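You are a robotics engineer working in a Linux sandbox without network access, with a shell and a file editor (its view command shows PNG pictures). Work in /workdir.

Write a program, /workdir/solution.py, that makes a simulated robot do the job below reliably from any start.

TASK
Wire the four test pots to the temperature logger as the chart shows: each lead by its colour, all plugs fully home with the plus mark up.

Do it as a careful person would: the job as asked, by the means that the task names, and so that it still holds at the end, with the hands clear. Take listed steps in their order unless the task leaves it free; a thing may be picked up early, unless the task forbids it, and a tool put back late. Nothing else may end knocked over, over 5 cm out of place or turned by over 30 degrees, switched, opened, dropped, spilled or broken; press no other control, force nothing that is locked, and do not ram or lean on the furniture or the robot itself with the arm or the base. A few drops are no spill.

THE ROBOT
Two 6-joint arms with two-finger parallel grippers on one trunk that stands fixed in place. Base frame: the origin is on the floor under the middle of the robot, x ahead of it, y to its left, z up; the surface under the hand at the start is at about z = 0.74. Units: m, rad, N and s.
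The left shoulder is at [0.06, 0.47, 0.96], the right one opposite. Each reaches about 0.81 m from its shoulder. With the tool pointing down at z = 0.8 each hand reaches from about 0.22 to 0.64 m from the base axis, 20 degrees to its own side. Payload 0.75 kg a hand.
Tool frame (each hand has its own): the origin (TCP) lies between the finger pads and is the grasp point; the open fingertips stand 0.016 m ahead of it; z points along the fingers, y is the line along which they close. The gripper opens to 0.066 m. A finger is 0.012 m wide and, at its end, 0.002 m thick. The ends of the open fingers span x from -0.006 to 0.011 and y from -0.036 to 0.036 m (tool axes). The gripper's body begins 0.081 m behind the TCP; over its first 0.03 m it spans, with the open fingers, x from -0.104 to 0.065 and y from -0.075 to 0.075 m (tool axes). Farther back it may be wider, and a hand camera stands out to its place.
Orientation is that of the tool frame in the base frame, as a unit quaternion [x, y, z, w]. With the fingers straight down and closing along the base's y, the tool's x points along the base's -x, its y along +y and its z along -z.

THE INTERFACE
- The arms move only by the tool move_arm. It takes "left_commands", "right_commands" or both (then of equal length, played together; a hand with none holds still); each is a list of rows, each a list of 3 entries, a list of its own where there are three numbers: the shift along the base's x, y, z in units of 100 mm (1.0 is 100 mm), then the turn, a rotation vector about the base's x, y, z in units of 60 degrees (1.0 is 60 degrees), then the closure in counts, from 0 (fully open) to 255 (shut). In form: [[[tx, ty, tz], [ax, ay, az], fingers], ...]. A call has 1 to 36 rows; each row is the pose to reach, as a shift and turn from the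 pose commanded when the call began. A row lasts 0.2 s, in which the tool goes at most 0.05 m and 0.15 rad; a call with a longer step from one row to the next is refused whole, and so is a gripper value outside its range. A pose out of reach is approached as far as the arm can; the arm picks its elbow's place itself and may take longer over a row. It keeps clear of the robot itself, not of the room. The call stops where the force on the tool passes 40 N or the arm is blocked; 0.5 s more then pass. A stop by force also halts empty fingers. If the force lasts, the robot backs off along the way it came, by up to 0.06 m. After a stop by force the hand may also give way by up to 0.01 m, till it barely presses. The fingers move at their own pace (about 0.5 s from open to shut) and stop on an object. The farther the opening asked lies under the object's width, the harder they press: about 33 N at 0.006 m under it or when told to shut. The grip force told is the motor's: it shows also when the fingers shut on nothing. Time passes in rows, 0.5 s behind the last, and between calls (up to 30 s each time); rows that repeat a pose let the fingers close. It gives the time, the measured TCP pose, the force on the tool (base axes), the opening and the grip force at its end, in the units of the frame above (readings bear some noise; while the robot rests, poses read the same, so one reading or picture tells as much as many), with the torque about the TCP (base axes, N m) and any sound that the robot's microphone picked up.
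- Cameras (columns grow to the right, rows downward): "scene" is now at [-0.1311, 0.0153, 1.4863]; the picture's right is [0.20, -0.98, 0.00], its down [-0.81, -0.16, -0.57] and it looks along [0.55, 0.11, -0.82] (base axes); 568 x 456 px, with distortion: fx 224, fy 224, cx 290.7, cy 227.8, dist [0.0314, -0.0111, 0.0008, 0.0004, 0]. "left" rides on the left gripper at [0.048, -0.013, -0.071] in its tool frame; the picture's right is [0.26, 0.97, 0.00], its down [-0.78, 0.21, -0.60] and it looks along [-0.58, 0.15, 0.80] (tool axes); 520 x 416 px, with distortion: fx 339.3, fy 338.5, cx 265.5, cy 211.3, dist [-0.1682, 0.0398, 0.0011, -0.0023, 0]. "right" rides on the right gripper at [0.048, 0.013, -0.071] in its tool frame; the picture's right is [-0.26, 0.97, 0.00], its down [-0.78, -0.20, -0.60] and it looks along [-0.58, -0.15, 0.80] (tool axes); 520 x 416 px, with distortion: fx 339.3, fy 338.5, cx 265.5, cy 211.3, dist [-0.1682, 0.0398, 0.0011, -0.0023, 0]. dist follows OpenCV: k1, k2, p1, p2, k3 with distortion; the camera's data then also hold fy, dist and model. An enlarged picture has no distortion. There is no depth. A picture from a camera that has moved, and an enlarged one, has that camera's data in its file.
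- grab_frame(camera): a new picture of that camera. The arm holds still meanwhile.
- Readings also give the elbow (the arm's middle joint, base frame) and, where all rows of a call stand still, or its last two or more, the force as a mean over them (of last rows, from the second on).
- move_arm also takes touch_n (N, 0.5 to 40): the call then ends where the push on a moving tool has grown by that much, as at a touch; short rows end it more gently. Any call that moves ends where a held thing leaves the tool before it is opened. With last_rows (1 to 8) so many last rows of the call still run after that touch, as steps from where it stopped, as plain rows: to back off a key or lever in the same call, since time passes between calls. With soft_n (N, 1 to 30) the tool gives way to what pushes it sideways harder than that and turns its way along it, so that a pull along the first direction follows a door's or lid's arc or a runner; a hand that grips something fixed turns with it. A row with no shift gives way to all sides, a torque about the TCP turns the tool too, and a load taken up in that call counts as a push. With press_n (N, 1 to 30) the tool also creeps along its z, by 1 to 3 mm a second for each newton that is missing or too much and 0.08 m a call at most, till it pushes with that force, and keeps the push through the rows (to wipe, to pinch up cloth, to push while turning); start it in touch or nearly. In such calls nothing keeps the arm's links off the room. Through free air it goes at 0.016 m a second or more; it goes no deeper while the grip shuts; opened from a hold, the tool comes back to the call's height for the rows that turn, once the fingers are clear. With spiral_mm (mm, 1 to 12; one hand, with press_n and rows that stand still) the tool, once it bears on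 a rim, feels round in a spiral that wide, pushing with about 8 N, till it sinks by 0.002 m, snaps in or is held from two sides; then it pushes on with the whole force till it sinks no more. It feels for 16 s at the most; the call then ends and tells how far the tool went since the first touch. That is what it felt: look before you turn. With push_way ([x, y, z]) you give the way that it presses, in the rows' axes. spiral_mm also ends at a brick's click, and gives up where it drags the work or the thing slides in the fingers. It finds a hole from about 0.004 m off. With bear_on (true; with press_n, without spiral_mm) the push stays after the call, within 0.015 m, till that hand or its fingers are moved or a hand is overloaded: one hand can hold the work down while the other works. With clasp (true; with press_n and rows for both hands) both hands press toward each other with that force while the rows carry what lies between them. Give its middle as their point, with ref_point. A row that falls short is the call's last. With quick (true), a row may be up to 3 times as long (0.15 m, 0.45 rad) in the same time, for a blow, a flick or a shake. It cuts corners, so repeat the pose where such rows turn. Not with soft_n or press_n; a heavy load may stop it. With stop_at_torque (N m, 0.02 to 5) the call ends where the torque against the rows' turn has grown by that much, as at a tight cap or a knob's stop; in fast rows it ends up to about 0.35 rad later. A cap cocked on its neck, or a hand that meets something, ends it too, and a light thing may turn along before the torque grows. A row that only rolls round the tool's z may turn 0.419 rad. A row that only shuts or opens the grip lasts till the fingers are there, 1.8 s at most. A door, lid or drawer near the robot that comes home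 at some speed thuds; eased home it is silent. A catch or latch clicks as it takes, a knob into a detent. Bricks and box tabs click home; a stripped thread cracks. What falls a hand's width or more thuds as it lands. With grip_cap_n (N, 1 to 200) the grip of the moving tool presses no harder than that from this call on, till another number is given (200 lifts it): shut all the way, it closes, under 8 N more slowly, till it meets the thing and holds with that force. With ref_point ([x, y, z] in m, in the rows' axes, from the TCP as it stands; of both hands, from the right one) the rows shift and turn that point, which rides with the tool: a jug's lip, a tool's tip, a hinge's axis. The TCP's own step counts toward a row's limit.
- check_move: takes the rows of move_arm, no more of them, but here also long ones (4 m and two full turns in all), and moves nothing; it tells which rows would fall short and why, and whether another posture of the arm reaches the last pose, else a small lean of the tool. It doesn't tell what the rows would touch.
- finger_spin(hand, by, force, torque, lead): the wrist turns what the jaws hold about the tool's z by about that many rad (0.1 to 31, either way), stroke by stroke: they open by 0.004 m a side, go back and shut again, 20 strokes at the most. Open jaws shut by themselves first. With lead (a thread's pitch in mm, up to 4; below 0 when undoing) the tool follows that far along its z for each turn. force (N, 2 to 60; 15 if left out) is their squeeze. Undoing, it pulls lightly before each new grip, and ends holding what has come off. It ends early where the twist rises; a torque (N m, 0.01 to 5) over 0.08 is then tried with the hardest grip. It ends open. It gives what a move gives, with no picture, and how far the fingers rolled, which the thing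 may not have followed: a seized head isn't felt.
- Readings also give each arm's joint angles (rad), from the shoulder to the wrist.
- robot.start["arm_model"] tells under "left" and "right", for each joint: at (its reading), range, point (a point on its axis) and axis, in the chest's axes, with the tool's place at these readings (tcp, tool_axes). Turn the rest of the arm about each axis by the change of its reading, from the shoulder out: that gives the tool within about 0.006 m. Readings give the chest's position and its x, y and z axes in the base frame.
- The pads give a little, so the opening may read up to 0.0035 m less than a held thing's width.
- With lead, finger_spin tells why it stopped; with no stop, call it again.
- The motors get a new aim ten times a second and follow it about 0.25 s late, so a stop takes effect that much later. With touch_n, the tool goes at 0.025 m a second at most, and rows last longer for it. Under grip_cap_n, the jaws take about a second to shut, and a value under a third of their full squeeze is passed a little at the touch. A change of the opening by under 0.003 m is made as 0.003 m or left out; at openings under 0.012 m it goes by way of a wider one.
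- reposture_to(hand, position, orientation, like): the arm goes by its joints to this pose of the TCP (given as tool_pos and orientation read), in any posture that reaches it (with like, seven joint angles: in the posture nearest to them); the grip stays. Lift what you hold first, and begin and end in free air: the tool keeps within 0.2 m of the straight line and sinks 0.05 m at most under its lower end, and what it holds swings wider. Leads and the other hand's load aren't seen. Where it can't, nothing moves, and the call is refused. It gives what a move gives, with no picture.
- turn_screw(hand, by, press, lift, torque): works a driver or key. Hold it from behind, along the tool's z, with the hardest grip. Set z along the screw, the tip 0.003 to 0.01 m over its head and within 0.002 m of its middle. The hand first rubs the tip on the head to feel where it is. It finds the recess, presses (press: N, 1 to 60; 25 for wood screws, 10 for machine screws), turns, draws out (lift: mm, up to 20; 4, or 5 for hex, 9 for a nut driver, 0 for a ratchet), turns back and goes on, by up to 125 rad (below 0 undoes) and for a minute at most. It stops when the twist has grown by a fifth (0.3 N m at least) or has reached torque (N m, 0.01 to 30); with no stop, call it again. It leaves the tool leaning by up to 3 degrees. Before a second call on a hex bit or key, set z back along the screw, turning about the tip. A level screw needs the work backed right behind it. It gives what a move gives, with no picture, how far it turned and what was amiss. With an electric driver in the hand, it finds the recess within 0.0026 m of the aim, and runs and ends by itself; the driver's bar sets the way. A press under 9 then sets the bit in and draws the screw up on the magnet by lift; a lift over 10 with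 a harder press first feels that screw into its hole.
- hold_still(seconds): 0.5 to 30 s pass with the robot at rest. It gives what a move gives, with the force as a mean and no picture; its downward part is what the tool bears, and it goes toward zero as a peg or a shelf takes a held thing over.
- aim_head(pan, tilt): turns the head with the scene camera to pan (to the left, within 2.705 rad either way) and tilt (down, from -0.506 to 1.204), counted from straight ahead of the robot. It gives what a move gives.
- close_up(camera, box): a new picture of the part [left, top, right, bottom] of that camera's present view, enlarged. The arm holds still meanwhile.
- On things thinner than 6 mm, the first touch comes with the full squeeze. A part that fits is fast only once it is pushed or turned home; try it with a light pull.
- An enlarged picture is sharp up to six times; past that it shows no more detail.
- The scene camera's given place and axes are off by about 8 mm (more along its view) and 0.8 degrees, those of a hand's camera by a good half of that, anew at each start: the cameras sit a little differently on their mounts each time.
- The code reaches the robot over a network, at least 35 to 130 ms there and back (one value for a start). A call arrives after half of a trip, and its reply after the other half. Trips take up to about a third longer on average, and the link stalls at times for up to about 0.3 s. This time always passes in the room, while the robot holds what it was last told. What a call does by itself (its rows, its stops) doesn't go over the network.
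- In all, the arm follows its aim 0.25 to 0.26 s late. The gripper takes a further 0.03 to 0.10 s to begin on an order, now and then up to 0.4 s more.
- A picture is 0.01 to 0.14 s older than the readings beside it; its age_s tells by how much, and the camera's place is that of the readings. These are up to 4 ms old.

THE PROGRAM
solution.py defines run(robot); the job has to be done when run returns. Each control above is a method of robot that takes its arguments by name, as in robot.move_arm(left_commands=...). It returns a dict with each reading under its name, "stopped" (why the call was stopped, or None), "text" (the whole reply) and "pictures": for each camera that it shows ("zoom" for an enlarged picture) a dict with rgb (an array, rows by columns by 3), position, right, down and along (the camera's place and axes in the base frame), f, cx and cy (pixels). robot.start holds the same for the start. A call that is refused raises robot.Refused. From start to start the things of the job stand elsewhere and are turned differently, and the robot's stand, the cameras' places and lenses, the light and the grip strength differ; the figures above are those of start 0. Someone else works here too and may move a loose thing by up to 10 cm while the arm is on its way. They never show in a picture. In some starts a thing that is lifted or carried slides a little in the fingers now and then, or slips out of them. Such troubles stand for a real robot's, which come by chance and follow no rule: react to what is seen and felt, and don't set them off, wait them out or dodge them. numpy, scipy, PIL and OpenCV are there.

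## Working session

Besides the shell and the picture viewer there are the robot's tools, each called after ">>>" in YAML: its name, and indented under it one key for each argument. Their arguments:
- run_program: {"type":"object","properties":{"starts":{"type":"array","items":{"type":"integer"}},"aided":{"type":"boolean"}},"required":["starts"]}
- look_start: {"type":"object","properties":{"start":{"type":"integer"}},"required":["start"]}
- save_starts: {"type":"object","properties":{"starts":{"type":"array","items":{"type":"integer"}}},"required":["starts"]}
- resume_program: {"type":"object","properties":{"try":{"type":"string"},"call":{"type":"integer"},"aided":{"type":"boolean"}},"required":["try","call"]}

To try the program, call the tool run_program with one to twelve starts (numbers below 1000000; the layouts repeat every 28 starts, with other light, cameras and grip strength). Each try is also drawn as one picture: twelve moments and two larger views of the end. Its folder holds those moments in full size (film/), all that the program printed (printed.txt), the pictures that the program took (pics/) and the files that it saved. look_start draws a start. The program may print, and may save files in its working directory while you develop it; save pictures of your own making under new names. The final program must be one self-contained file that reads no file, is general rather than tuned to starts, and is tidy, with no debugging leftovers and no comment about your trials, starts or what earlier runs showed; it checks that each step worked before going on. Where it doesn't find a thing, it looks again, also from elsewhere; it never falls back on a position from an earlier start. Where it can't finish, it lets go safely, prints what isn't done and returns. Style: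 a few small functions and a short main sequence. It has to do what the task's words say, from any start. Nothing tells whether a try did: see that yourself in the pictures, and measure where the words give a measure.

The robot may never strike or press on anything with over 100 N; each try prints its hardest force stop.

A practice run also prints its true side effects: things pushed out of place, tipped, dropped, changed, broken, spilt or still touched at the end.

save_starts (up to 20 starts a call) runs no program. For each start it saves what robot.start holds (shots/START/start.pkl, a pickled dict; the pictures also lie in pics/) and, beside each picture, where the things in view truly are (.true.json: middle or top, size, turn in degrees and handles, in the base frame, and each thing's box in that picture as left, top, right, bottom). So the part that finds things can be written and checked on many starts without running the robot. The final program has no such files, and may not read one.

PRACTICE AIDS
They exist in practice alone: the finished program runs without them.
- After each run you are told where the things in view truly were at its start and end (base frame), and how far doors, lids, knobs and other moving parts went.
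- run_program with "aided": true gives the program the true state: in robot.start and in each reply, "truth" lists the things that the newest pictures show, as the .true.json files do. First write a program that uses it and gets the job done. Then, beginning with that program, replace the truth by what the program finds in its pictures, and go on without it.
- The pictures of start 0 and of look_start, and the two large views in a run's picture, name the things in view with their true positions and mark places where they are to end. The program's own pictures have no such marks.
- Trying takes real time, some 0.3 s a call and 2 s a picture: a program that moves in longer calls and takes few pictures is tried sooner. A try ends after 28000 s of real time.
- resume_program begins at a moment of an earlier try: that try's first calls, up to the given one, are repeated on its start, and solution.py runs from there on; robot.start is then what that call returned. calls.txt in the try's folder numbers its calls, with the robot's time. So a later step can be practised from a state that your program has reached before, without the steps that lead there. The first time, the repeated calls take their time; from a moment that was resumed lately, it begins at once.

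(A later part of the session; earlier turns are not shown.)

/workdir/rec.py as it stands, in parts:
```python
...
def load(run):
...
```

```bash
cd /workdir && sed -n 800,1300p core.py
```

```text
        raise Setback(f"the {colour} plug doesn't show its plus mark")
    return frame(apply(seen, MIDDLE), (0, 0, yaw(seen))) @ frame(-MIDDLE)


def sight_held(arm, colour):
    """Finds how the plug sits in the fingers; gives the picture that shows it."""
    view = arm.zoom(apply(arm.pose @ arm.held, (0.004, 0, 0.004)), 1.6)
    plug, plus = fit_plug(view, arm.pose @ arm.held, colour, (3, 1, 2, 1, 5, 1))
    if not plus:
        raise Setback(f"the {colour} plug sits badly in the fingers")
    arm.held = inv(arm.pose) @ plug
    view.cover(apply(plug, np.vstack([SHELL, [(PIN, y, 2.5 * MM) for y in (-0.008, 0.008)]])))
    return view


def pick(arm, plug, colour, hold):
    """Takes a plug by its sides."""
    arm.move(plug @ frame((-0.01, 0, 0.05)) @ hold, pace=0.03)
    for height in (0.032, 0.02):
        plug = sight_plug(arm, plug, colour)
        arm.move(raised(plug, height) @ hold)
    arm.open_to(NARROW_GAP)
    plug = sight_plug(arm, plug, colour)
    arm.move(raised(plug, 0.014) @ hold)
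    for height in (0.012, 0):
        arm.creep(raised(plug, height) @ hold)
    with contextlib.suppress(Setback):
        arm.open_to(0)
    if abs(arm.gap - BODY[1] + MM) > 1.5 * MM:
        raise Setback(f"the fingers did not close on the {colour} plug's sides")
    arm.held = inv(hold) @ frame((hold @ inv(arm.pose) @ plug)[:3, 3] * [1, 0, 1])
    sight_held(arm, colour)
    if apply(inv(arm.held), FINGERTIP)[2] > 0.5 * MM:
        raise Setback(f"the fingers hold the {colour} plug too high up")


def carry(arm, goal, row):
    """Brings the held plug to a pose, low over the table and behind the plugs that are already in."""
    start = arm.pose @ arm.held
    start = row @ frame((min(0, -0.075 - (inv(row) @ start)[0, 3]), 0, 0)) @ inv(row) @ start
    lift, over = (raised(pose, row[2, 3] + 0.018 - pose[2, 3]) for pose in (start, goal))
    first = raised(start, min(0.018, lift[2, 3] - start[2, 3]))
    arm.move(*(pose @ inv(arm.held) for pose in (first, lift, over, goal)))


def put_down(arm, spot, row):
    carry(arm, raised(spot, 0.015), row)
    arm.creep(spot @ inv(arm.held))


def set_aside(arm, row):
    """Lays the held plug on the table where it is, clear of the sockets."""
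    plug = inv(row) @ arm.pose @ arm.held
    put_down(arm, row @ frame((min(plug[0, 3], -0.075), plug[1, 3], BODY[2] / 2 - SOCKET_HEIGHT), (0, 0, yaw(plug))), row)


def sight_socket(arm, colour, name, guess):
    """The pose of the socket that lies ahead of the held plug."""
    seen, _ = find_socket(sight_held(arm, colour), guess, name, 22 if name.startswith("CH") else 35, (8, 2.5))
    return arm.level(seen, guess)


def line_up(arm, colour, socket, stands, doubt):
    """Brings the pins before the holes, looking again at each distance; gives the socket's pose."""
    for stand in stands:
        arm.move(socket @ frame((-stand, 0, 0)) @ inv(arm.held), pace=0.005)
        view = sight_held(arm, colour)
        with contextlib.suppress(Setback):
            socket = fit_holes(view, socket, (doubt, 2, 2, 0.1, 0.1, 0.1))
    return socket


def depth(arm, socket):
    return (inv(socket) @ arm.pose @ arm.held)[0, 3]


def feed_in(arm, socket):
    """Feeds the pins into the holes in small steps, each of which steers against the error that the last one left."""
    stalls = 0
    for _ in range(16):
        x, y, z = (inv(socket) @ arm.pose @ arm.held)[:3, 3]
        if x > -0.0115 or stalls > 2:
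            break
        arm.nudge(socket[:3, :3] @ (1.5 * MM, -0.6 * y, -0.6 * z))
        stalls += x > -0.0155 and depth(arm, socket) < x + 0.6 * MM


def press_home(arm, socket):
    """Pushes straight on, harder and harder as long as the pins have entered; tells whether the plug snapped in."""
    start = depth(arm, socket)
    for force in np.arange(3.5, 32, 3.5):
        if start < MM - PIN or force > 12 and depth(arm, socket) < start + 1.2 * MM:
            break
        with contextlib.suppress(Setback):
            arm.push(socket @ frame((depth(arm, socket) + MM, 0, 0)), force)
        if "snap" in arm.heard:
            return True
    return False


def draw_out(arm, socket):
    """Pulls the pins straight out of the holes."""
    for force in np.arange(1, 24, 2):
        if depth(arm, socket) > -0.016:
            arm.push(socket @ frame((depth(arm, socket) - 2 * MM, 0, 0)), -force)
    arm.glide(arm.joints)


def plug_in(arm, bench, colour, name):
    """Brings the held plug before its socket, lines it up and presses it home."""
    guess = arm.shift @ bench.sockets[name]

    def look_from(aside):
        carry(arm, guess @ frame((-STAND_OFF, arm.mount[1, 3], -0.004)) @ frame(aside), arm.shift @ bench.row)
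        return sight_socket(arm, colour, name, guess)

    socket = first_to_work(look_from, np.array([(0, 0, 0), (0, 0, -12), (0, 15, -12), (0, -15, -12)]) * MM)
    stands, doubt = (0.06, 0.04, 0.029, 0.022), 2
    for y, z in AIMS:
        try:
            socket = line_up(arm, colour, socket, stands, doubt)
            feed_in(arm, socket @ frame((0, y, z)))
            touch = depth(arm, socket)
            if press_home(arm, socket):
                return
            if depth(arm, socket) < touch + 1.2 * MM:
                socket, doubt = socket @ frame((touch + PIN - 0.3 * MM, 0, 0)), 0.1
            stands = (0.042, 0.03, 0.023)
        finally:
            if "snap" not in arm.heard and arm.gap > 0.02:
                draw_out(arm, socket)
    raise Setback(f"the {colour} plug did not go into {name}")


def let_go(arm):
    """Takes all load off the hand, opens it and draws it up and away."""
    arm.held = None
    arm.glide(arm.joints)
    arm.open_to(max(0.04, arm.gap))
    back = 0.04 * (arm.pose[0, 3] > 0.38)
    arm.move(frame((-back / 8, 0, 0.025)) @ arm.pose, frame((-back, 0, 0.07)) @ arm.pose)
    arm.grip = 0
    arm.park()


# ---------------------------------------------------------------- leads

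class Lead:
    """A lead's sockets and plugs from left to right; `home` and `loose` tell which ends are done and which can be taken."""

    def __init__(self, bench, colour):
        self.colour = colour
        self.names = sorted(bench.chart[colour], key=ROW.get, reverse=True)
        self.goals = [bench.sockets[name] for name in self.names]
        self.home, self.failures = set(), np.zeros((2, 2, len(TILTS)))

    def find(self, bench):
        """Looks up both plugs on the bench and follows the lead between them; tells whether they are there."""
        held = [end for end in (0, 1) if bench.holds(self.names[end], self.colour)]
        self.home &= set(held)
        plugs = bench.loose(self.colour, 2 - len(self.home))
        self.stuck = [end for end in held if end not in self.home][:2 - len(self.home) - len(plugs)]
        lying = [end for end in (0, 1) if end not in self.home and end not in self.stuck]
        plugs = dict(zip(lying, plugs))
        self.ends = [plugs.get(end, goal @ frame((-0.006 * (end in self.stuck), 0, 0))) for end, goal in enumerate(self.goals)]
        self.loose = self.stuck + lying if len(plugs) == len(lying) else []
        self.cells = bench.trace(self.colour, self.ends)
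        if len(plugs) == 2 and cv2.contourArea(self.cells.astype(np.float32), True) < 0:
            self.ends, self.cells = self.ends[::-1], self.cells[::-1]
        cells = self.cells[np.linspace(TAIL / GRID, len(self.cells) - 1 - TAIL / GRID, 2 * len(LOOP)).astype(int)]
        whole = len(self.cells) * GRID > 0.25 or bench.hidden[tuple(cells.T)].any()
        self.line = bench.grid[tuple(cells.T)][:, :2] if whole else None
        return len(plugs) == len(lying)

    def meets(self, other, where):
        """The places along this lead and the other, from 0 to 1, at which they meet within a part of the map."""
        meeting = (norm(self.cells[:, None] - other.cells, axis=2) < 2.5) & where[tuple(self.cells.T)][:, None]
        return np.argwhere(meeting) / [len(self.cells), len(other.cells)]


def courses(plugs):
    """For pairs of plugs, as (x, y, heading), the lead between them, bent as little as may be from its loop at rest."""
    share = (np.arange(len(LOOP)) + 0.5) / len(LOOP)
    give = np.minimum.outer(share, share) - np.outer(share, share)
    tails = along(plugs, [-TAIL])[:, :, 0]
    headings = rest = LOOP + plugs[..., 2] @ [1 - share, share]
    for _ in range(10):
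        steps = -LEAD / len(LOOP) * np.stack([np.cos(headings), np.sin(headings)], -1)
        slopes = steps[..., ::-1] * [-1, 1]
        miss = tails[:, 1] - tails[:, 0] - steps.sum(1) + (slopes * (headings - rest)[..., None]).sum(1)
        pull = np.linalg.solve(slopes.swapaxes(1, 2) @ give @ slopes + 1e-6 * np.eye(2), miss[..., None])
        headings = (headings + rest + (give @ slopes @ pull)[..., 0]) / 2
    return tails[:, :1] + np.cumsum(np.repeat(steps / 2, 2, 1), 1)


def along(plugs, xs):
    """Points on the axes of plugs that are given as (x, y, heading)."""
    return plugs[..., None, :2] + np.stack([np.cos(plugs[..., 2:]) * xs, np.sin(plugs[..., 2:]) * xs], -1)


class Shapes:
    """The ways in which a lead may lie between two of some places, and how these bear on each other.

    touch[shape, shape]: whether they overlap.  room[shape, place]: how far the shape keeps from a plug there.
    side[shape, place]: whether the shape has a strand to the left (1) and to the right (2) of the place.
    """

    def __init__(self, plugs, lines, places):
        bodies, body = along(plugs, [0.002, -0.012, -0.026, -0.04]), [0.004, 0.011, 0.011, 0.002]
        self.points = points = (np.hstack([bodies[:, 0], lines, bodies[:, 1, ::-1]]) @ [1, 1j]).astype(np.complex64)
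        widths = np.r_[body, np.zeros(lines.shape[1]), body[::-1]].astype(np.float32)
        grips = (along(places, [-0.028, -0.014, 0]) @ [1, 1j]).astype(np.complex64)
        self.room = np.transpose([np.min([(abs(points - point) - widths).min(1) for point in grip], 0) for grip in grips])
        self.touch, self.side = np.zeros((len(plugs),) * 2, bool), np.zeros(self.room.shape, np.uint8)
        ends, middles = along(plugs, [-0.014])[:, :, 0], grips[:, 1]
        for x in np.arange(0.15, 0.6, 0.015):
            strip = np.where(abs(points.real - x) < 0.0075, points.imag, np.nan)
            left, right = np.fmax.reduce(strip, 1), np.fmin.reduce(strip, 1)
            self.touch |= (left[:, None] > right) & (right[:, None] < left)
            here = abs(middles.real - x) < 0.0076
            aside = np.c_[left, right, np.where(ends[..., 0] < x, ends[..., 1], np.nan)][..., None] - middles.imag[here]
            self.side[:, here] = (aside > 0).any(1) + 2 * (aside < 0).any(1)

    def crossings(self, shape):
        """How often each shape crosses this one."""
        def parts(start, end, one, other):
            way = (end - start).conj()
            return ((way * (one - start)).imag > 0) != ((way * (other - start)).imag > 0)

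        pieces = self.points[:, :-1], self.points[:, 1:]
        return sum((parts(*piece, *pieces) & parts(*pieces, *piece)).sum(1) for piece in itertools.pairwise(self.points[shape]))


def across(side, other_side):
    """Whether a strand of a lead runs between places on these sides of it."""
    return (side != other_side) & (side | other_side == 3)


# ---------------------------------------------------------------- planning

class Model:
    """Foresees what moves cost. A state tells at which places each lead's plugs are, and which lead lies under which.

    The places are the sockets (0 to 7), where the plugs are now (8 to 15), and the spots on the table.
    `strains` tells for each place how awkward it is to hold a plug there, as it is and at each of the TURNS.
    """

    def __init__(self, leads, poses, strains, lifters):
        places = np.array([(*pose[:2, 3], yaw(pose)) for pose in poses])
        self.start = np.array([[2 * index + end + 8 * (end in lead.loose) for end in (0, 1)] for index, lead in enumerate(leads)])
        self.lifters, self.xs, self.loose = lifters, places[:, 0], np.arange(len(places)) >= 8
        self.kinds = np.r_[[0] * 8, [1] * 8, 2 + (places[16:, 1] + 0.45) // 0.08 * 2 + (places[16:, 0] > 0.335)].astype(int)
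        self.apart, leftward = norm(places[:, None, :2] - places[:, :2], axis=2), places[:, None, 1] - places[:, 1]
        allowed = (self.apart > 0.055) & (self.apart < SPAN) & (leftward > 0.025 + 0.03 * (self.loose[:, None] & self.loose))
        allowed[1:16:2] = allowed[:, 0:16:2] = False
        allowed[tuple(self.start.T)] = allowed[range(0, 8, 2), range(1, 8, 2)] = True
        self.stretch = np.where(allowed, (np.maximum(self.apart - 0.22, 0) / 0.13) ** 2 * (self.loose[:, None] | self.loose), np.inf)
        turned = np.digitize(self.apart, TURNING_SPANS) * np.where(leftward > 0, 1, -1) * self.loose[:, None]
        turned[self.start, self.start[:, ::-1]] = 0
        self.lay_out(leads, places, allowed, np.where(turned, np.r_[0, TURNS][turned], places[:, 2:]))
        strain = (strains[:, :, None] + strains[:, 0]).min((3, 4))[np.arange(len(places))[:, None], turned]
        self.effort = np.where(strain < 25, 1 + strain / 8 + self.apart[:, None] / 2, np.inf)
        self.effort[:8] = self.effort[..., 8:16] = np.inf
        self.ahead = np.array([self.costs_ahead(index) for index in range(len(leads))])

    def lay_out(self, leads, places, allowed, headings):
        """Works out a lead's shape for each allowed pair of places; those that are seen on the table are taken as they are."""
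        pairs = np.argwhere(allowed)
        self.shape = np.cumsum(allowed).reshape(allowed.shape) - 1
        plugs = np.dstack([places[pairs, :2], headings[pairs, pairs[:, ::-1]]])
        lines = courses(plugs)
        for lead, pair in zip(leads, self.start):
            if lead.line is not None:
                lines[self.shape[tuple(pair)]] = lead.line
        self.shapes = Shapes(plugs, lines, places)
        self.now = self.shape[tuple(self.start.T)]
        self.crosses_once = [self.shapes.crossings(shape) == 1 for shape in self.now]
        self.crowding = (np.maximum(0.045 - self.shapes.room, 0) / 0.016) ** 2 * self.loose

    def costs_ahead(self, index):
        """For each pair of places, what it would cost to wire a lead from there if it were alone."""
        costs = np.full(self.apart.shape, np.inf)
        costs[2 * index, 2 * index + 1] = 0
        for _ in range(8):
            onward = costs + self.stretch
            costs = np.min([costs, (self.effort + onward.T).min(2), (self.effort + onward).min(2).T], 0)
        if np.isinf(costs[tuple(self.start[index])]):
            costs[:], costs[tuple(self.start[index])] = np.inf, 0
        return costs

    def options(self, at, lead, end):
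        """The states and places for which taking a lead's end there is no great detour."""
        onward = np.swapaxes(self.ahead[lead] + self.stretch, 1, end)[at[:, lead, 1 - end]]
        now = self.ahead[lead, at[:, lead, 0], at[:, lead, 1], None]
        return np.nonzero(self.effort[at[:, lead, end], at[:, lead, 1 - end]] + onward < now + 4)

    def move(self, at, under, lead, end, to):
        """For many states at once: the cost of taking a lead's end to a place, and the states that follow."""
        was, partner, before, side = at[:, lead, end], at[:, lead, 1 - end], self.shape[at[..., 0], at[..., 1]], self.shapes.side
        at, under = at.copy(), under.copy()
        at[:, lead, end] = to
        pair = tuple(at[:, lead].T)
        shape, cost = self.shape[pair], self.effort[was, partner, to] + self.stretch[pair]
        back = np.maximum(self.xs[was] - np.minimum(self.xs[to], self.xs[0] - STAND_OFF), 0)
        for other in (other for other in range(4) if other != lead):
            theirs, plugs = before[:, other], at[:, other].T
            below, above, touch = under[:, lead, other], under[:, other, lead], self.shapes.touch[shape, theirs]
            passes = across(side[theirs, was], side[theirs, to])
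            sweeps = (across(side[before[:, lead], plugs], side[shape, plugs]) & self.loose[plugs]).any(0)
            unhooks = below & above & self.lifters[was, other] & (theirs == self.now[other]) & self.crosses_once[other][shape]
            hooks = below & (passes | sweeps) & ~unhooks
            linked = hooks | below & above & ~unhooks
            at_stake = 0.4 + self.loose[plugs].any(0) + self.loose[partner]
            nears, leaves = self.crowding[shape, plugs], self.crowding[before[:, lead], plugs]
            shove = np.clip(back + SAFE_FROM_EDGE - self.xs[plugs], 0, back)
            cost += self.crowding[theirs, was] + self.crowding[theirs, to] + 0.4 * sweeps + unhooks * nears.sum(0)
            cost += (0.6 * nears + 20 * shove * (nears + leaves + sweeps)).sum(0)
            cost += at_stake * (6 * hooks + 4 * (linked & ~touch) + below * (0.3 + 6 * self.apart[was, to]))
            under[:, lead, other], under[:, other, lead] = below & (touch | linked | unhooks), linked | touch & ~below
        return cost, at, under


def best_of_each(groups, scores, count):
    """The indices of the `count` lowest scores in each group."""
    order = np.lexsort((scores, groups))
    return order[np.arange(len(order)) - np.searchsorted(groups[order], groups[order]) < count]


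def shortlist(model, cost, at, under, bound, width=300, margin=12):
    """The indices of the most promising states at each stage of the work, no two of them alike."""
    ahead = model.ahead[range(4), at[..., 0], at[..., 1]]
    hindrance = under * (ahead[:, :, None] > 0) * (1.5 + 2 * (ahead[:, None] == 0) + 4 * under.swapaxes(1, 2))
    guess = cost + ahead.sum(1) + hindrance.sum((1, 2))
    stages = np.ceil(ahead.sum(1) / 1.2).astype(int)
    leading = np.full(stages.max(initial=0) + 1, bound)
    np.minimum.at(leading, stages, guess + margin)
    keep = np.flatnonzero(guess < np.minimum.accumulate(leading)[stages])
    kinds = np.c_[model.kinds[at[keep]].reshape(-1, 8), under[keep].reshape(-1, 16)]
    keep = keep[best_of_each(kinds @ 2 ** np.r_[0:40:5, 40:56], guess[keep], 1)]
    return keep[best_of_each(stages[keep], guess[keep], width)]


def best_plan(model, under, used):
    """The cheapest series of moves as rows of (lead, end, place), by a beam search; `used` weighs on repeats."""
    cost, at, under, plans = np.zeros(1), model.start[None], under[None], np.zeros((1, 0, 3), int)
    best, least = [], np.inf
    while len(at) and plans.shape[1] < 26:
        options = []
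        for lead, end in itertools.product(range(4), (0, 1)):
            states, to = model.options(at, lead, end)
            more, *after = model.move(at[states], under[states], lead, end, to)
            after = cost[states] + more + 2 * used[lead, end, to], *after
            keep = shortlist(model, *after, least)
            moves = np.outer(to[keep], (0, 0, 1)) + (lead, end, 0)
            options.append([values[keep] for values in after] + [np.hstack([plans[states[keep]], moves[:, None]])])
        options = [np.concatenate(values) for values in zip(*options)]
        keep = shortlist(model, *options[:3], least)
        cost, at, under, plans = (values[keep] for values in options)
        if len(at) and (at[0] < 8).all():
            best, least = plans[0], cost[0]
    return best


class Planner:
    """Chooses the moves, so that no lead is hooked round another or laid onto a loose plug."""

    def __init__(self, arms, bench):
        self.arms, self.bench = arms, bench
        self.leads = [Lead(bench, colour) for colour in bench.chart]
        widths = np.array([ROW[lead.names[0]] - ROW[lead.names[1]] for lead in self.leads])
        self.under = widths[:, None] < widths - 0.05
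        self.spots = [frame((x, y + 0.02 * (line % 2), TABLE + BODY[2] / 2)) for y in np.arange(-0.44, 0.56, 0.04)
                      for line, x in enumerate(np.arange(bench.row[0, 3] - 0.08, 0.28, -0.045))]
        self.spot_strains = [self.strains(spot) for spot in self.spots]
        self.used = np.zeros((4, 2, 16 + len(self.spots)))

    def survey(self):
        for gaze in GAZES:
            self.bench.survey(gaze)
            if all([lead.find(self.bench) for lead in self.leads]):
                break

    def strains(self, plug):
        """For a plug as it is and at each of the TURNS, and for each arm and tilt: how awkward it is to hold it."""
        at_socket = plug[2, 3] > TABLE + SOCKET_HEIGHT / 2
        poses = [plug] + [frame(apply(plug, MIDDLE), (0, 0, turn)) @ frame(-MIDDLE) for turn in TURNS]
        tools = [[pose @ grasp(tilt) for tilt in TILTS] for pose in poses]
        strains = [[[arm.strain(arm.shift @ tool) + self.bench.clash(tool) / MM for tool in row] for arm in self.arms] for row in tools]
        return np.where(at_socket & (abs(TILTS / DEG - 29) > 8), np.inf, strains + ((TILTS / DEG - 26) / 12) ** 2)

    def layers(self):
        """Notes which lead lies under which; gives for each place the leads from which the plug there can be unhooked."""
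        bench, lifters = self.bench, np.zeros((16 + len(self.spots), 4), bool)
        for (a, lead), (b, other) in itertools.permutations(enumerate(self.leads), 2):
            lower = lead.meets(other, (bench.tints[other.colour] > 0.7) & ~bench.hidden)
            upper = other.meets(lead, (bench.tints[lead.colour] > 0.7) & ~bench.hidden)[:, ::-1]
            self.under[a, b] = len(lower) or self.under[a, b] and len(lead.meets(other, bench.hidden))
            outer_lower, outer_upper = (abs(places - 0.5).sum(1) for places in (lower, upper))
            if len(upper) and outer_upper.max() > outer_lower.max(initial=0) - 0.03:
                lifters[8 + 2 * a + (upper[outer_upper.argmax(), 0] > 0.5), b] = True
        return lifters

    def next_move(self):
        """The first move of the best plan: a lead, its end, a spot or None for the socket, and the strains by arm and tilt."""
        poses = [pose for lead in self.leads for pose in lead.goals] + [pose for lead in self.leads for pose in lead.ends]
        strains = np.array([self.strains(pose) for pose in poses] + self.spot_strains)
        failures = np.vstack([lead.failures for lead in self.leads])
        strains[8:16, 0] += 2 * failures + 2 * failures.sum(2, keepdims=True) + failures.sum((1, 2), keepdims=True)
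        poses += self.spots
        model = self.model = Model(self.leads, poses, strains, self.layers())
        self.poses, self.plan = poses, best_plan(model, self.under, self.used)
        for index, end, to in self.plan[:1]:
            was = model.start[index, end]
            self.used[index, end, to] += to > 7
            self.expected = model.move(model.start[None], self.under[None], index, end, np.array([to]))[2][0]
            room = np.delete(model.shapes.room[model.now, was], index).min()
            return self.leads[index], end, poses[to] if to > 7 else None, strains[was, 0] + strains[to, 0], room < 0.024


# ---------------------------------------------------------------- the job

def move_plug(planner, lead, end, spot, ways, hemmed_in):
    """Takes one end of a lead to a spot on the table or, without one, into its socket."""
    bench, plug = planner.bench, lead.ends[end]
    side, tilt = np.unravel_index(ways.argmin(), ways.shape)
    arm = planner.arms[side]
    try:
        pick(arm, arm.shift @ plug, lead.colour, grasp(TILTS[tilt], 4.5 * MM) if hemmed_in else grasp(TILTS[tilt]))
        if end in lead.stuck:
            draw_out(arm, arm.pose @ arm.held)
        if spot is None:
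            plug_in(arm, bench, lead.colour, lead.names[end])
            lead.home.add(end)
        else:
            put_down(arm, arm.shift @ spot, arm.shift @ bench.row)
        lead.failures[:], planner.under = 0, planner.expected
    except Setback as setback:
        print(f"trying again: {setback}")
        lead.failures[end, side, tilt] += 1
        if arm.held is not None and arm.gap > 0.02:
            with contextlib.suppress(Setback):
                set_aside(arm, arm.shift @ bench.row)
    first_to_work(let_go, 3 * [arm])


def wire_up(robot, arms):
    """Does the job; gives the sockets that are still open."""
    for arm in arms:
        arm.calibrate()
        arm.park()
    bench = first_to_work(lambda gaze: Bench(robot, gaze), GAZES)
    for arm in arms:
        first_to_work(lambda back: get_bearings(arm, bench, back), (0.125, 0.15, 0.11))
        arm.park()
    planner = Planner(arms, bench)
    planner.survey()
    for _ in range(45):
        move = planner.next_move()
        if move is None or sum(lead.failures.sum() for lead in planner.leads) > 8:
            break
        move_plug(planner, *move)
        planner.survey()
    return [name for lead in planner.leads for end, name in enumerate(lead.names) if end not in lead.home]


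def run(robot):
    arms = [Arm(robot, side) for side in ("left", "right")]
    try:
        still_open = wire_up(robot, arms)
        print(f"not done: no plug is home in {', '.join(still_open)}" if still_open else "all eight plugs are home")
    except (Setback, robot.Refused) as trouble:
        print(f"not done: the wiring was broken off, as {trouble}")
        for arm in arms:
            with contextlib.suppress(Setback, robot.Refused):
                let_go(arm)
```

```bash
cd /workdir && cp core.py core_j.py && cat rec.py dbg.py t45.py t46.py t32.py; python t45.py 031; python t46.py 031
```

```text
"""development only: records every call and reply; replays them"""
import pickle, numpy as np, cv2, time
class Rec:
    def __init__(s,robot):
        s._r=robot; s.start=robot.start; s.Refused=robot.Refused; s.f=open('rec.pkl','wb'); s._dump(('start',{},robot.start)); s.n=0; s.truth=robot.start.get('truth')
    def _dump(s,e):
        r=dict(e[2]); r['pictures']={k:{**v,'rgb':cv2.imencode('.png',v['rgb'])[1]} for k,v in r.get('pictures',{}).items()}
        pickle.dump((e[0],e[1],r),s.f); s.f.flush()
    def __getattr__(s,name):
        def call(**kw):
            r=getattr(s._r,name)(**kw); s.n+=1; s.last=r
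            if r.get('truth'): s.truth=r['truth']
            s._dump((name,kw,r)); return r
        return call
def load(run):
    out=[]
    with open(f'/workdir/runs/{run}/rec.pkl','rb') as f:
        while True:
            try: e=pickle.load(f)
            except EOFError: break
            for v in e[2]['pictures'].values(): v['rgb']=cv2.imdecode(v['rgb'],1)
            out.append(e)
    return out
class Replay:
    class Refused(Exception): pass
    def __init__(s,run):
        s.log=load(run); s.start=s.log[0][2]; s.n=0; s.truth=s.start.get('truth')
    def __getattr__(s,name):
        def call(**kw):
            s.n+=1
            if s.n>=len(s.log): raise SystemExit('end of record')
            e=s.log[s.n]
            if e[0]!=name: raise SystemExit(f'diverged at {s.n}: {name} for {e[0]}')
            s.last=e[2]
            if e[2].get('truth'): s.truth=e[2]['truth']
            return e[2]
        return call
"""development only: overlays and printing"""
import core, cv2, numpy as np, os, sys
from core import *
np.set_printoptions(precision=1,suppress=True,linewidth=200)
def show(T): v=offset(np.eye(4),T); return f'{v[:3]*1000} {v[3:]/DEG}'
OUT='ov'; count=[0]; LOG=[None]; ROBOT=[None]
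def log(*a):
    if LOG[0] is None: LOG[0]=open('log.txt','w')
    print(f'#{ROBOT[0].n}',*a,file=LOG[0],flush=True)
def save(im,tag):
    os.makedirs(OUT,exist_ok=True); count[0]+=1
    cv2.imwrite(f'{OUT}/{ROBOT[0].n:03d}{tag}.jpg',im[::-1,::-1,::-1] if im.shape[1]<=520 else im[...,::-1],[1,90])
def P(p): return tuple(int(round(v*16)) for v in p)
def draw_plug(im,view,pose,col=(255,0,0)):
    pts=view.project(apply(pose,SHELL)); h=cv2.convexHull(np.round(pts*16).astype(np.int32))
    cv2.polylines(im,[h],True,col,1,cv2.LINE_AA,4)
    for m in (PLUS,MINUS,(PIN,0.0055,0),(PIN,-0.0055,0)): cv2.circle(im,P(view.project(apply(pose,m))),32,col,1,cv2.LINE_AA,4)
state={}; surveys=[]
import pickle
def unders(p,u): return ','.join(f'{p.leads[a].colour[0]}<{p.leads[b].colour[0]}' for a,b in np.argwhere(u))
def plan_text(p):
    s=p.model; at,u=s.start[None],p.under[None]; o=[]; tot=0
    for l,e,to in p.plan:
        c,at,u=s.move(at,u,l,e,np.array([to])); q=p.poses[to]; tot+=c[0]
        o.append(f"{p.leads[l].colour[0]}{'LR'[e]}>"+('*' if to<8 else f'{q[0,3]*100:.0f},{q[1,3]*100:.0f}')+(f'({c[0]:.1f})' if c[0]>3 else ''))
    return f'c{tot:.1f} '+' '.join(o)
def wrap(obj,name,after=None,before=None):
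    if not hasattr(obj,name): return
    f=getattr(obj,name)
    def g(*a,**k):
        if before: before(*a,**k)
        try: r=f(*a,**k)
        except Setback as e:
            log(name,'FAILED',e); raise
        if after: after(r,*a,**k)
        return r
    setattr(obj,name,g)
def hook(robot):
    ROBOT[0]=robot; LOG[0]=None; surveys.clear()
    if state.get('hooked'): return
    state['hooked']=True
    f0,s0=core.fit_plug,core.find_socket
    def fit_plug(view,guess,colour,*a,**k):
        im=view.rgb.copy(); hand=im.shape[1]<=520
        try: r=f0(view,guess,colour,*a,**k)
        except Setback:
            draw_plug(im,view,guess,(0,0,255)); save(im,'plugfail'); raise
        if hand: draw_plug(im,view,r[0]); save(im,'plug'); state['plug']=(view,r[0])
        if not r[1]: log('  no plus')
        return r
    def find_socket(view,guess,socket,*a,**k):
        im=view.rgb.copy(); im[view.clear==0,2]//=2
        def draw(p,col):
            for m in core.marks_of(socket): cv2.circle(im,P(view.project(apply(p,(0,m[0]*MM,m[1]*MM)))),32,col,1,cv2.LINE_AA,4)
        mine=state.get('plug',(None,))[0] is view
        try: r=s0(view,guess,socket,*a,**k)
        except Setback:
            if mine: log('   sock none','at',show(inv(guess)@state['plug'][1]))
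            draw(guess,(0,0,255)); save(im,'sockfail'); raise
        if im.shape[1]<=520: log('   sock',r[1],show(inv(guess)@r[0]),*(['at',show(inv(r[0])@state['plug'][1])] if mine else []))
        draw(r[0],(255,0,0)); save(im,'sock'); return r
    core.fit_plug=fit_plug; core.find_socket=find_socket
    h0=core.fit_holes
    def fit_holes(view,guess,*a,**k):
        im=view.rgb.copy(); im[view.clear==0,2]//=2
        def draw(p,col):
            for y,z,area,_ in HOLES:
                t=np.linspace(0,6.28,9); r=np.sqrt(area/np.pi)
                for q in view.project(apply(p,np.c_[0*t,y+r*np.cos(t),r*np.sin(t)]*MM)): cv2.circle(im,P(q),8,col,1,cv2.LINE_AA,4)
        try: r=h0(view,guess,*a,**k)
        except Setback:
            log('   holes none','at',show(inv(guess)@state['plug'][1])); draw(guess,(0,0,255)); save(im,'holesfail'); raise
        log('   holes',(inv(guess)@r)[:3,3]*1000,'at',show(inv(r)@state['plug'][1])); state['sock']=r
        draw(r,(255,0,0)); save(im,'holes'); return r
    core.fit_holes=fit_holes
    wrap(core,'get_bearings',lambda r,arm,*a: log('bearings',arm.side,(arm.shift[:3,3]*1000),'err',arm.error/DEG,'mount',(arm.mount-arm.given_mount)[:3,3]*1000))
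    wrap(core,'read_chart',lambda r,*a: log('chart',r))
    wrap(core,'sight_plug',lambda r,arm,guess,*a: log('   plug',(inv(guess)@r)[:3,3]*1000,round(yaw(inv(guess)@r)/DEG),'q',arm.joints[2:5].round(2).tolist()))
    def b(arm,plug,colour,hold,*a): state['hold']=hold; log(' pick',arm.side,colour,round(np.arctan2(hold[0,2],-hold[2,2])/DEG),'tip',round(apply(hold,FINGERTIP)[2]*1000+6.35,1))
    wrap(core,'pick',lambda r,arm,*a: log('  held',show(state['hold']@arm.held),'gap',arm.gap),b)
    def b(arm,bench,colour,name,*a): log(' plug_in',name)
    wrap(core,'plug_in',lambda r,*a: log(' HOME'),b)
    def a_(_,arm,r): state['s']=r; log('  entered',show(inv(r)@arm.pose@arm.held),arm.force,'held',show(state['hold']@arm.held),'q',arm.joints[2:5].round(2).tolist())
    wrap(core,'feed_in',a_)
    def b(arm,socket): state['s']=socket; log('  draw_out')
    wrap(core,'draw_out',None,b)
    def a_(r,arm,*a):
        log('   push',round(float(a[1]),1),show(inv(state['s'])@arm.pose@arm.held),arm.force,arm.heard)
    wrap(core.Arm,'push',a_)
    def a_(r,arm,*a):
        if arm.heard and 'snap' not in arm.heard: log('  HEARD',arm.heard)
    wrap(core.Arm,'send',a_)
    wrap(core,'put_down',lambda r,arm,spot,*a: log('  put',show(inv(spot)@arm.pose@arm.held),arm.force))
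    def a_(r,p,*a):
        if r:
            lead,end,spot=r[:3]
            log('PLAN',f'[{unders(p,p.under)}]',f'n{len(p.plan)}',plan_text(p))
            log('MOVE',lead.colour,lead.names[end],'from',(lead.ends[end][:2,3]*1000).round(),round(yaw(lead.ends[end])/DEG),'to','socket' if spot is None else (spot[:2,3]*1000).round(),*(['STUCK'] if lead.stuck else []),*(['hemmed'] if r[4] else []))
        draw_map(p.bench,p.leads,r); surveys.append((ROBOT[0].n,p.bench.row,[dict(t.__dict__) for t in p.bench.tiles])); pickle.dump(surveys,open('surveys.pkl','wb'))
    wrap(core.Planner,'next_move',a_)
    def a_(r,lead,*a):
        if not r: log('MISSING',lead.colour)
    wrap(core.Lead,'find',a_)
    def b(arm,t,*a): state['c']=(ROBOT[0].n,offset(arm.pose,t)[:3]*1000)
    wrap(core.Arm,'creep',lambda r,arm,t: log('   creep',ROBOT[0].n-state['c'][0],state['c'][1],offset(arm.pose,t)[:3]*1000,arm.force),b)
    wrap(core,'sight_held'); wrap(core,'sight_socket')
def draw_map(bench,leads,move=None):
    g=table_grid((0.2,0.6),(-0.5,0.6),1.4*MM)
    im=np.max([t.sample(g) for t in bench.tiles],0)[::-1,::-1].copy()
    px=lambda p: P(((g[0,-1,1]-p[1])/1.4/MM,(g[-1,0,0]-p[0])/1.4/MM))
    def box(T,col): cv2.polylines(im,[np.array([px(apply(T,(x,y,0))) for x,y in ((0,.0125),(.015,0),(0,-.0125),(-.034,-.0125),(-.034,.0125))])],True,col,1,cv2.LINE_AA,4)
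    for l in leads:
        for e in l.loose: box(l.ends[e],(0,0,0))
    if move:
        l,e,spot=move[:3]; to=l.goals[e] if spot is None else spot
        box(to,(255,0,0)); cv2.line(im,px(l.ends[e][:3,3]),px(to[:3,3]),(255,0,0),1,cv2.LINE_AA,4)
    cv2.putText(im,str(ROBOT[0].n),(4,16),0,0.55,(255,0,0),1); save(im,'map')
# unusual lines in the replies
import pickle,glob,sys,re,numpy as np
np.set_printoptions(precision=2,suppress=True)
for f in sorted(sum([glob.glob(f'runs/{r}_*/rec.pkl') for r in sys.argv[1:]],[])):
    F=open(f,'rb'); n=-1; prev={}
    while True:
        try: e=pickle.load(F)
        except Exception: break
        n+=1
        if e[0]!='move_arm': continue
        side='left' if 'left_commands' in e[1] else 'right'
        rows=e[1][side+'_commands']; p=np.array(e[2][side+'_tool_pos']); q=np.array(e[2][side+'_joint angles'])[[0,1,3,4,5,6]]
        for l in e[2]['text'].split('\n'):
            if re.match(r'(time_s|left_|right_|chest|head pan|heard|picture|stopped|sound)',l) or not l.strip() or 'force on the tool passed' in l or 'snap' in l or 'allow a turn' in l or 'stops so far' in l: continue
            print(f.split('/')[1],n,len(rows),'grip',rows[-1][2],l.split('arm can:')[-1][:120].replace("the arm can't take that pose from this posture",''),prev[side][1][2:],q[2:],'off',((p-prev[side][0])*1000-np.array(rows[-1][0])*100).round())
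        prev[side]=p,q
# wrist flips
import pickle,glob,sys,re,numpy as np
np.set_printoptions(precision=2,suppress=True)
for f in sorted(sum([glob.glob(f'runs/{r}_*/rec.pkl') for r in sys.argv[1:]],[])):
    F=open(f,'rb'); n=-1; prev={}
    while True:
        try: e=pickle.load(F)
        except Exception: break
        n+=1
        if e[0]!='move_arm': continue
        side='left' if 'left_commands' in e[1] else 'right'
        rows=e[1][side+'_commands']; p=np.array(e[2][side+'_tool_pos']); q=np.array(e[2][side+'_joint angles'])[[0,1,3,4,5,6]]
        short='out of reach' in e[2]['text']
        if side in prev and (short or q[4]*prev[side][1][4]<0):
            print(f.split('/')[1],n,len(rows),'grip',rows[-1][2],'SHORT' if short else 'ok',prev[side][1][2:],q[2:],p)
        prev[side]=p,q
import rec,sys,numpy as np
L=rec.load(sys.argv[1]); side=sys.argv[2]
for n in range(int(sys.argv[3]),int(sys.argv[4])+1):
    name,kw,r=L[n]
    if name=='move_arm':
        rows=kw.get(side+'_commands')
        print(n,len(rows),np.round(np.array(rows[-1][0])*100,1),rows[-1][2],'pos',r[side+'_tool_pos'],'F',r[side+'_force'],'T',r[side+'_wrist_torque'],'gap',r[side+'_finger_gap'],'q',np.delete(r[side+'_joint angles'],2).tolist(),r['stopped'] and 'STOP',r.get('heard') or '')
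031_start362 199 16 grip 0  row 12 (row 12: ; short by 0.024 m and 0.087 rad) [ 2.16  0.06  1.3  -0.23] [ 2.67  0.93  0.02 -0.5 ] off [-15. -64.  45.]
031_start363 27 17 grip 0  row 12 (row 12: ; short by 0.006 m and 0.017 rad) [ 2.12  0.02  1.36 -0.27] [ 2.85  0.65  0.05 -0.18] off [-5. 41. 51.]
031_start363 36 18 grip 0  row 13 (row 13: ; short by 0.015 m and 0.052 rad) [ 2.14  0.01  1.33 -0.28] [2.85 0.38 0.04 0.09] off [-5. 46. 53.]
031_start363 57 30 grip 255  row 15 (row 15: ; short by 0.017 m and 0.017 rad) [ 2.64 -1.96  0.27  2.63] [ 2.8  -1.33  0.01  1.44] off [ 18. -56.  37.]
031_start363 292 16 grip 0  row 12 (row 12: ; short by 0.005 m and 0.017 rad) [ 2.14  0.01  1.32 -0.29] [ 2.89  0.74  0.04 -0.43] off [-0. 11. 47.]
031_start353 284 13 grip 0 ok [ 2.08  0.02  1.4  -0.26] [ 2.57 -0.41 -0.16  0.33] [0.38 0.38 0.81]
031_start353 307 18 grip 0 ok [ 2.6   1.88 -0.51 -1.05] [ 2.12  0.    1.35 -0.25] [0.3  0.54 1.  ]
031_start360 341 29 grip 255 ok [ 2.46  1.5   0.38 -2.25] [ 2.81  0.91 -0.23 -0.52] [0.29 0.44 0.77]
031_start360 347 20 grip 100 ok [ 2.81  0.7  -0.31 -0.28] [ 2.78 -0.7   0.27  1.07] [0.29 0.44 0.83]
031_start360 352 14 grip 0 ok [ 2.11  0.11  1.38 -0.3 ] [ 2.52 -0.7  -0.21  0.51] [0.4  0.56 0.81]
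031_start360 374 13 grip 0 ok [ 2.81 -0.09 -0.21  0.04] [ 2.11  0.1   1.38 -0.3 ] [0.31 0.53 0.99]
031_start360 477 19 grip 0 ok [ 2.81  1.66  0.17 -1.86] [ 2.8  -0.76 -0.17  0.52] [0.3  0.44 0.79]
031_start360 489 32 grip 255 ok [ 2.8  -0.41 -0.34  0.11] [ 2.24 -0.94  0.53  1.98] [0.3  0.21 0.76]
031_start362 199 16 grip 0 SHORT [ 2.16  0.06  1.3  -0.23] [ 2.67  0.93  0.02 -0.5 ] [ 0.34 -0.36  0.86]
031_start362 201 8 grip 0 ok [ 2.67  0.93  0.02 -0.5 ] [ 2.36  1.68 -0.4  -1.06] [ 0.38 -0.28  0.8 ]
031_start362 213 35 grip 255 ok [ 2.37  1.3  -0.4  -0.64] [ 1.23 -0.64  0.91  1.67] [0.33 0.04 0.77]
031_start362 541 36 grip 255 ok [ 2.2  -1.84  0.42  2.51] [ 2.72  0.45 -0.47  0.15] [0.34 0.37 0.79]
031_start362 549 15 grip 0 ok [ 2.72  1.19 -0.41 -0.63] [ 2.14  0.05  1.33 -0.28] [0.3  0.53 0.99]
031_start363 27 17 grip 0 SHORT [ 2.12  0.02  1.36 -0.27] [ 2.85  0.65  0.05 -0.18] [0.31 0.43 0.87]
031_start363 36 18 grip 0 SHORT [ 2.14  0.01  1.33 -0.28] [2.85 0.38 0.04 0.09] [0.31 0.44 0.87]
031_start363 57 30 grip 255 SHORT [ 2.64 -1.96  0.27  2.63] [ 2.8  -1.33  0.01  1.44] [0.3  0.46 0.82]
031_start363 62 36 grip 255 ok [ 2.83 -0.29 -0.1   0.24] [ 2.84  0.56  0.02 -0.59] [0.27 0.48 0.79]
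031_start363 292 16 grip 0 SHORT [ 2.14  0.01  1.32 -0.29] [ 2.89  0.74  0.04 -0.43] [0.29 0.5  0.85]
031_start363 294 6 grip 0 ok [ 2.89  0.74  0.04 -0.43] [ 2.84  1.   -0.39 -0.46] [0.3  0.49 0.79]
031_start363 316 17 grip 0 ok [ 2.68  1.8  -0.31 -1.41] [ 2.15  0.01  1.31 -0.29] [0.3  0.54 0.99]
```

```bash
cd /workdir && cat > t47.py <<'E'
import rec
L=rec.load('031_start362')
for n in (198,199,200,201):
    r=L[n][2]; print(n,L[n][0],[k for k in r if not k.startswith(('left','right'))]); 
    if L[n][0]=='move_arm': print(r['text'])
E
python t47.py; python t45.py 026 027 028 029 030 | cut -c1-200
```

```text
198 close_up ['stopped', 'text', '3.80 times; it has an f, cx and cy of its own', 'pictures']
199 move_arm ['stopped', 'text', 'time_s', 'chest position', 'chest axes', 'head pan, tilt', 'stops so far', 'pictures']
time_s: 281.8
left_tool_pos: [0.3056, 0.5342, 1.0069]
left_orientation: [-0.005, 0.999, -0.026, 0.024]
left_force: [3.6, 0.7, -1.4]
left_wrist_torque: [0.0, -0.07, 0.0]
left_finger_gap: 0.0658
left_grasp_force: 0.1
left_joint angles: [-0.305, -0.351, 0.0, 2.108, 0.065, 1.354, -0.311]
left_elbow: [0.015, 0.4559, 1.262]
right_tool_pos: [0.339, -0.3556, 0.8567]
right_orientation: [0.022, 0.954, 0.125, 0.271]
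right_force: [-5.5, -4.2, 1.7]
right_wrist_torque: [0.1, 0.2, 0.17]
right_finger_gap: 0.0658
right_grasp_force: 0.1
right_joint angles: [0.379, -0.15, 0.0, 2.674, 0.927, 0.021, -0.497]
right_elbow: [0.073, -0.4649, 1.2659]
right hand out of reach, approached as far as the arm can: row 12 (row 12: the arm can't take that pose from this posture; short by 0.024 m and 0.087 rad)
right joints allow a turn about the tool's z of: [5.061, -3.84]
chest position: [0.0002, 0.0001, 0.96]
chest axes: [[1.0, 0.0, 0.0], [0.0, 1.0, 0.0], [0.0, 0.0, 1.0]]
head pan, tilt: [0.052, 0.752]
stops so far: 2, the hardest at 40 N
200 close_up ['stopped', 'text', '1.19 times; it has an f, cx and cy of its own', 'pictures']
201 move_arm ['stopped', 'text', 'time_s', 'chest position', 'chest axes', 'head pan, tilt', 'stops so far', 'pictures']
time_s: 284.3
left_tool_pos: [0.3057, 0.5342, 1.0072]
left_orientation: [-0.005, 0.999, -0.026, 0.025]
left_force: [2.9, 1.2, -1.9]
left_wrist_torque: [0.01, -0.04, 0.01]
left_finger_gap: 0.0658
left_grasp_force: 0.0
left_joint angles: [-0.305, -0.351, 0.0, 2.108, 0.065, 1.354, -0.311]
left_elbow: [0.015, 0.4559, 1.262]
right_tool_pos: [0.3754, -0.2765, 0.7966]
right_orientation: [-0.02, 0.958, -0.011, 0.286]
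right_force: [-4.4, -7.0, 3.3]
right_wrist_torque: [0.19, 0.1, 0.17]
right_finger_gap: 0.0658
right_grasp_force: 0.1
right_joint angles: [0.761, 0.297, 0.0, 2.361, 1.684, -0.398, -1.063]
right_elbow: [0.1648, -0.37, 1.2288]
right joints allow a turn about the tool's z of: [4.014, -1.92]
chest position: [0.0002, 0.0001, 0.96]
chest axes: [[1.0, 0.0, 0.0], [0.0, 1.0, 0.0], [0.0, 0.0, 1.0]]
head pan, tilt: [0.052, 0.752]
stops so far: 2, the hardest at 40 N
026_start58 80 16 grip 0  row 13 (row 13: ; short by 0.023 m and 0.07 rad) [ 2.09  0.    1.38 -0.29] [ 2.66  1.01  0.03 -0.83] off [-9. 42. 38.]
026_start58 95 21 grip 0  row 5 (row 5: ; short by 0.007 m and 0.017 rad) [ 2.37  2.13 -0.63 -1.21] [ 2.79  2.18 -0.05 -1.63] off [  -9. -223. -103.]
026_start59 320 18 grip 0  row 13 (row 13: ; short by 0.016 m and 0.052 rad) [ 2.09  0.07  1.4  -0.37] [ 2.74  0.92  0.04 -0.42] off [-8. 61. 69.]
026_start65 506 35 grip 255  row 31 (row 31: joint 4 at its end (1 is at the shoulder); short by 0.004 m and 0.035 rad) [ 0.99 -0.68  0.87  1.33] [ 2.16 -0.14 -0.04  0.21] off [ 0. -2. 25.]
027_start82 31 28 grip 255  row 16 (row 16: ; short by 0.007 m and 0.052 rad) [ 2.05  1.21  0.32 -1.74] [ 2.46  1.05  0.04 -1.1 ] off [32. 17. 39.]
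027_start82 32 16 grip 255  row 2 (row 2: ; short by 0.004 m and 0.017 rad) [ 2.46  1.05  0.04 -1.1 ] [ 2.47  1.02  0.01 -1.04] off [27. 17. 52.]
029_start280 178 34 grip 255  row 27 (row 27: ; short by 0.005 m and 0.017 rad) [ 2.49 -1.24  0.35  2.2 ] [ 2.77 -0.22  0.01  0.61] off [ 0.  3. 23.]
029_start280 380 36 grip 255  row 13 (row 13: ; short by 0.003 m and 0.017 rad) [ 2.79  0.64 -0.28 -0.25] [ 2.79  0.5  -0.01 -0.12] off [ -2. 192.  29.]
029_start297 394 36 grip 120  row 12 (row 12: joint 6 at its end (1 is at the shoulder); short by 0.004 m and 0.035 rad) [ 2.67 -2.51  0.2   2.81] [ 2.66 -2.73  0.12  3.05] off [ 24. -12.   8.]
030_start317 280 16 grip 0  row 12 (row 12: ; short by 0.012 m and 0.035 rad) [ 2.1   0.08  1.37 -0.32] [ 2.58  1.03  0.02 -0.72] off [-25.  37.  51.]
030_start317 282 7 grip 0  row 1 (row 1: ; short by 0.014 m and 0.035 rad) [ 2.58  1.03  0.02 -0.72] [ 2.58  1.02  0.01 -0.71] off [-40.  45.  53.]
030_start317 301 20 grip 0  row 6 (row 6: ; short by 0.025 m and 0.052 rad) [ 2.02  2.26 -0.68 -1.5 ] [ 2.59  1.73 -0.01 -1.29] off [  51. -228.  -98.]
```

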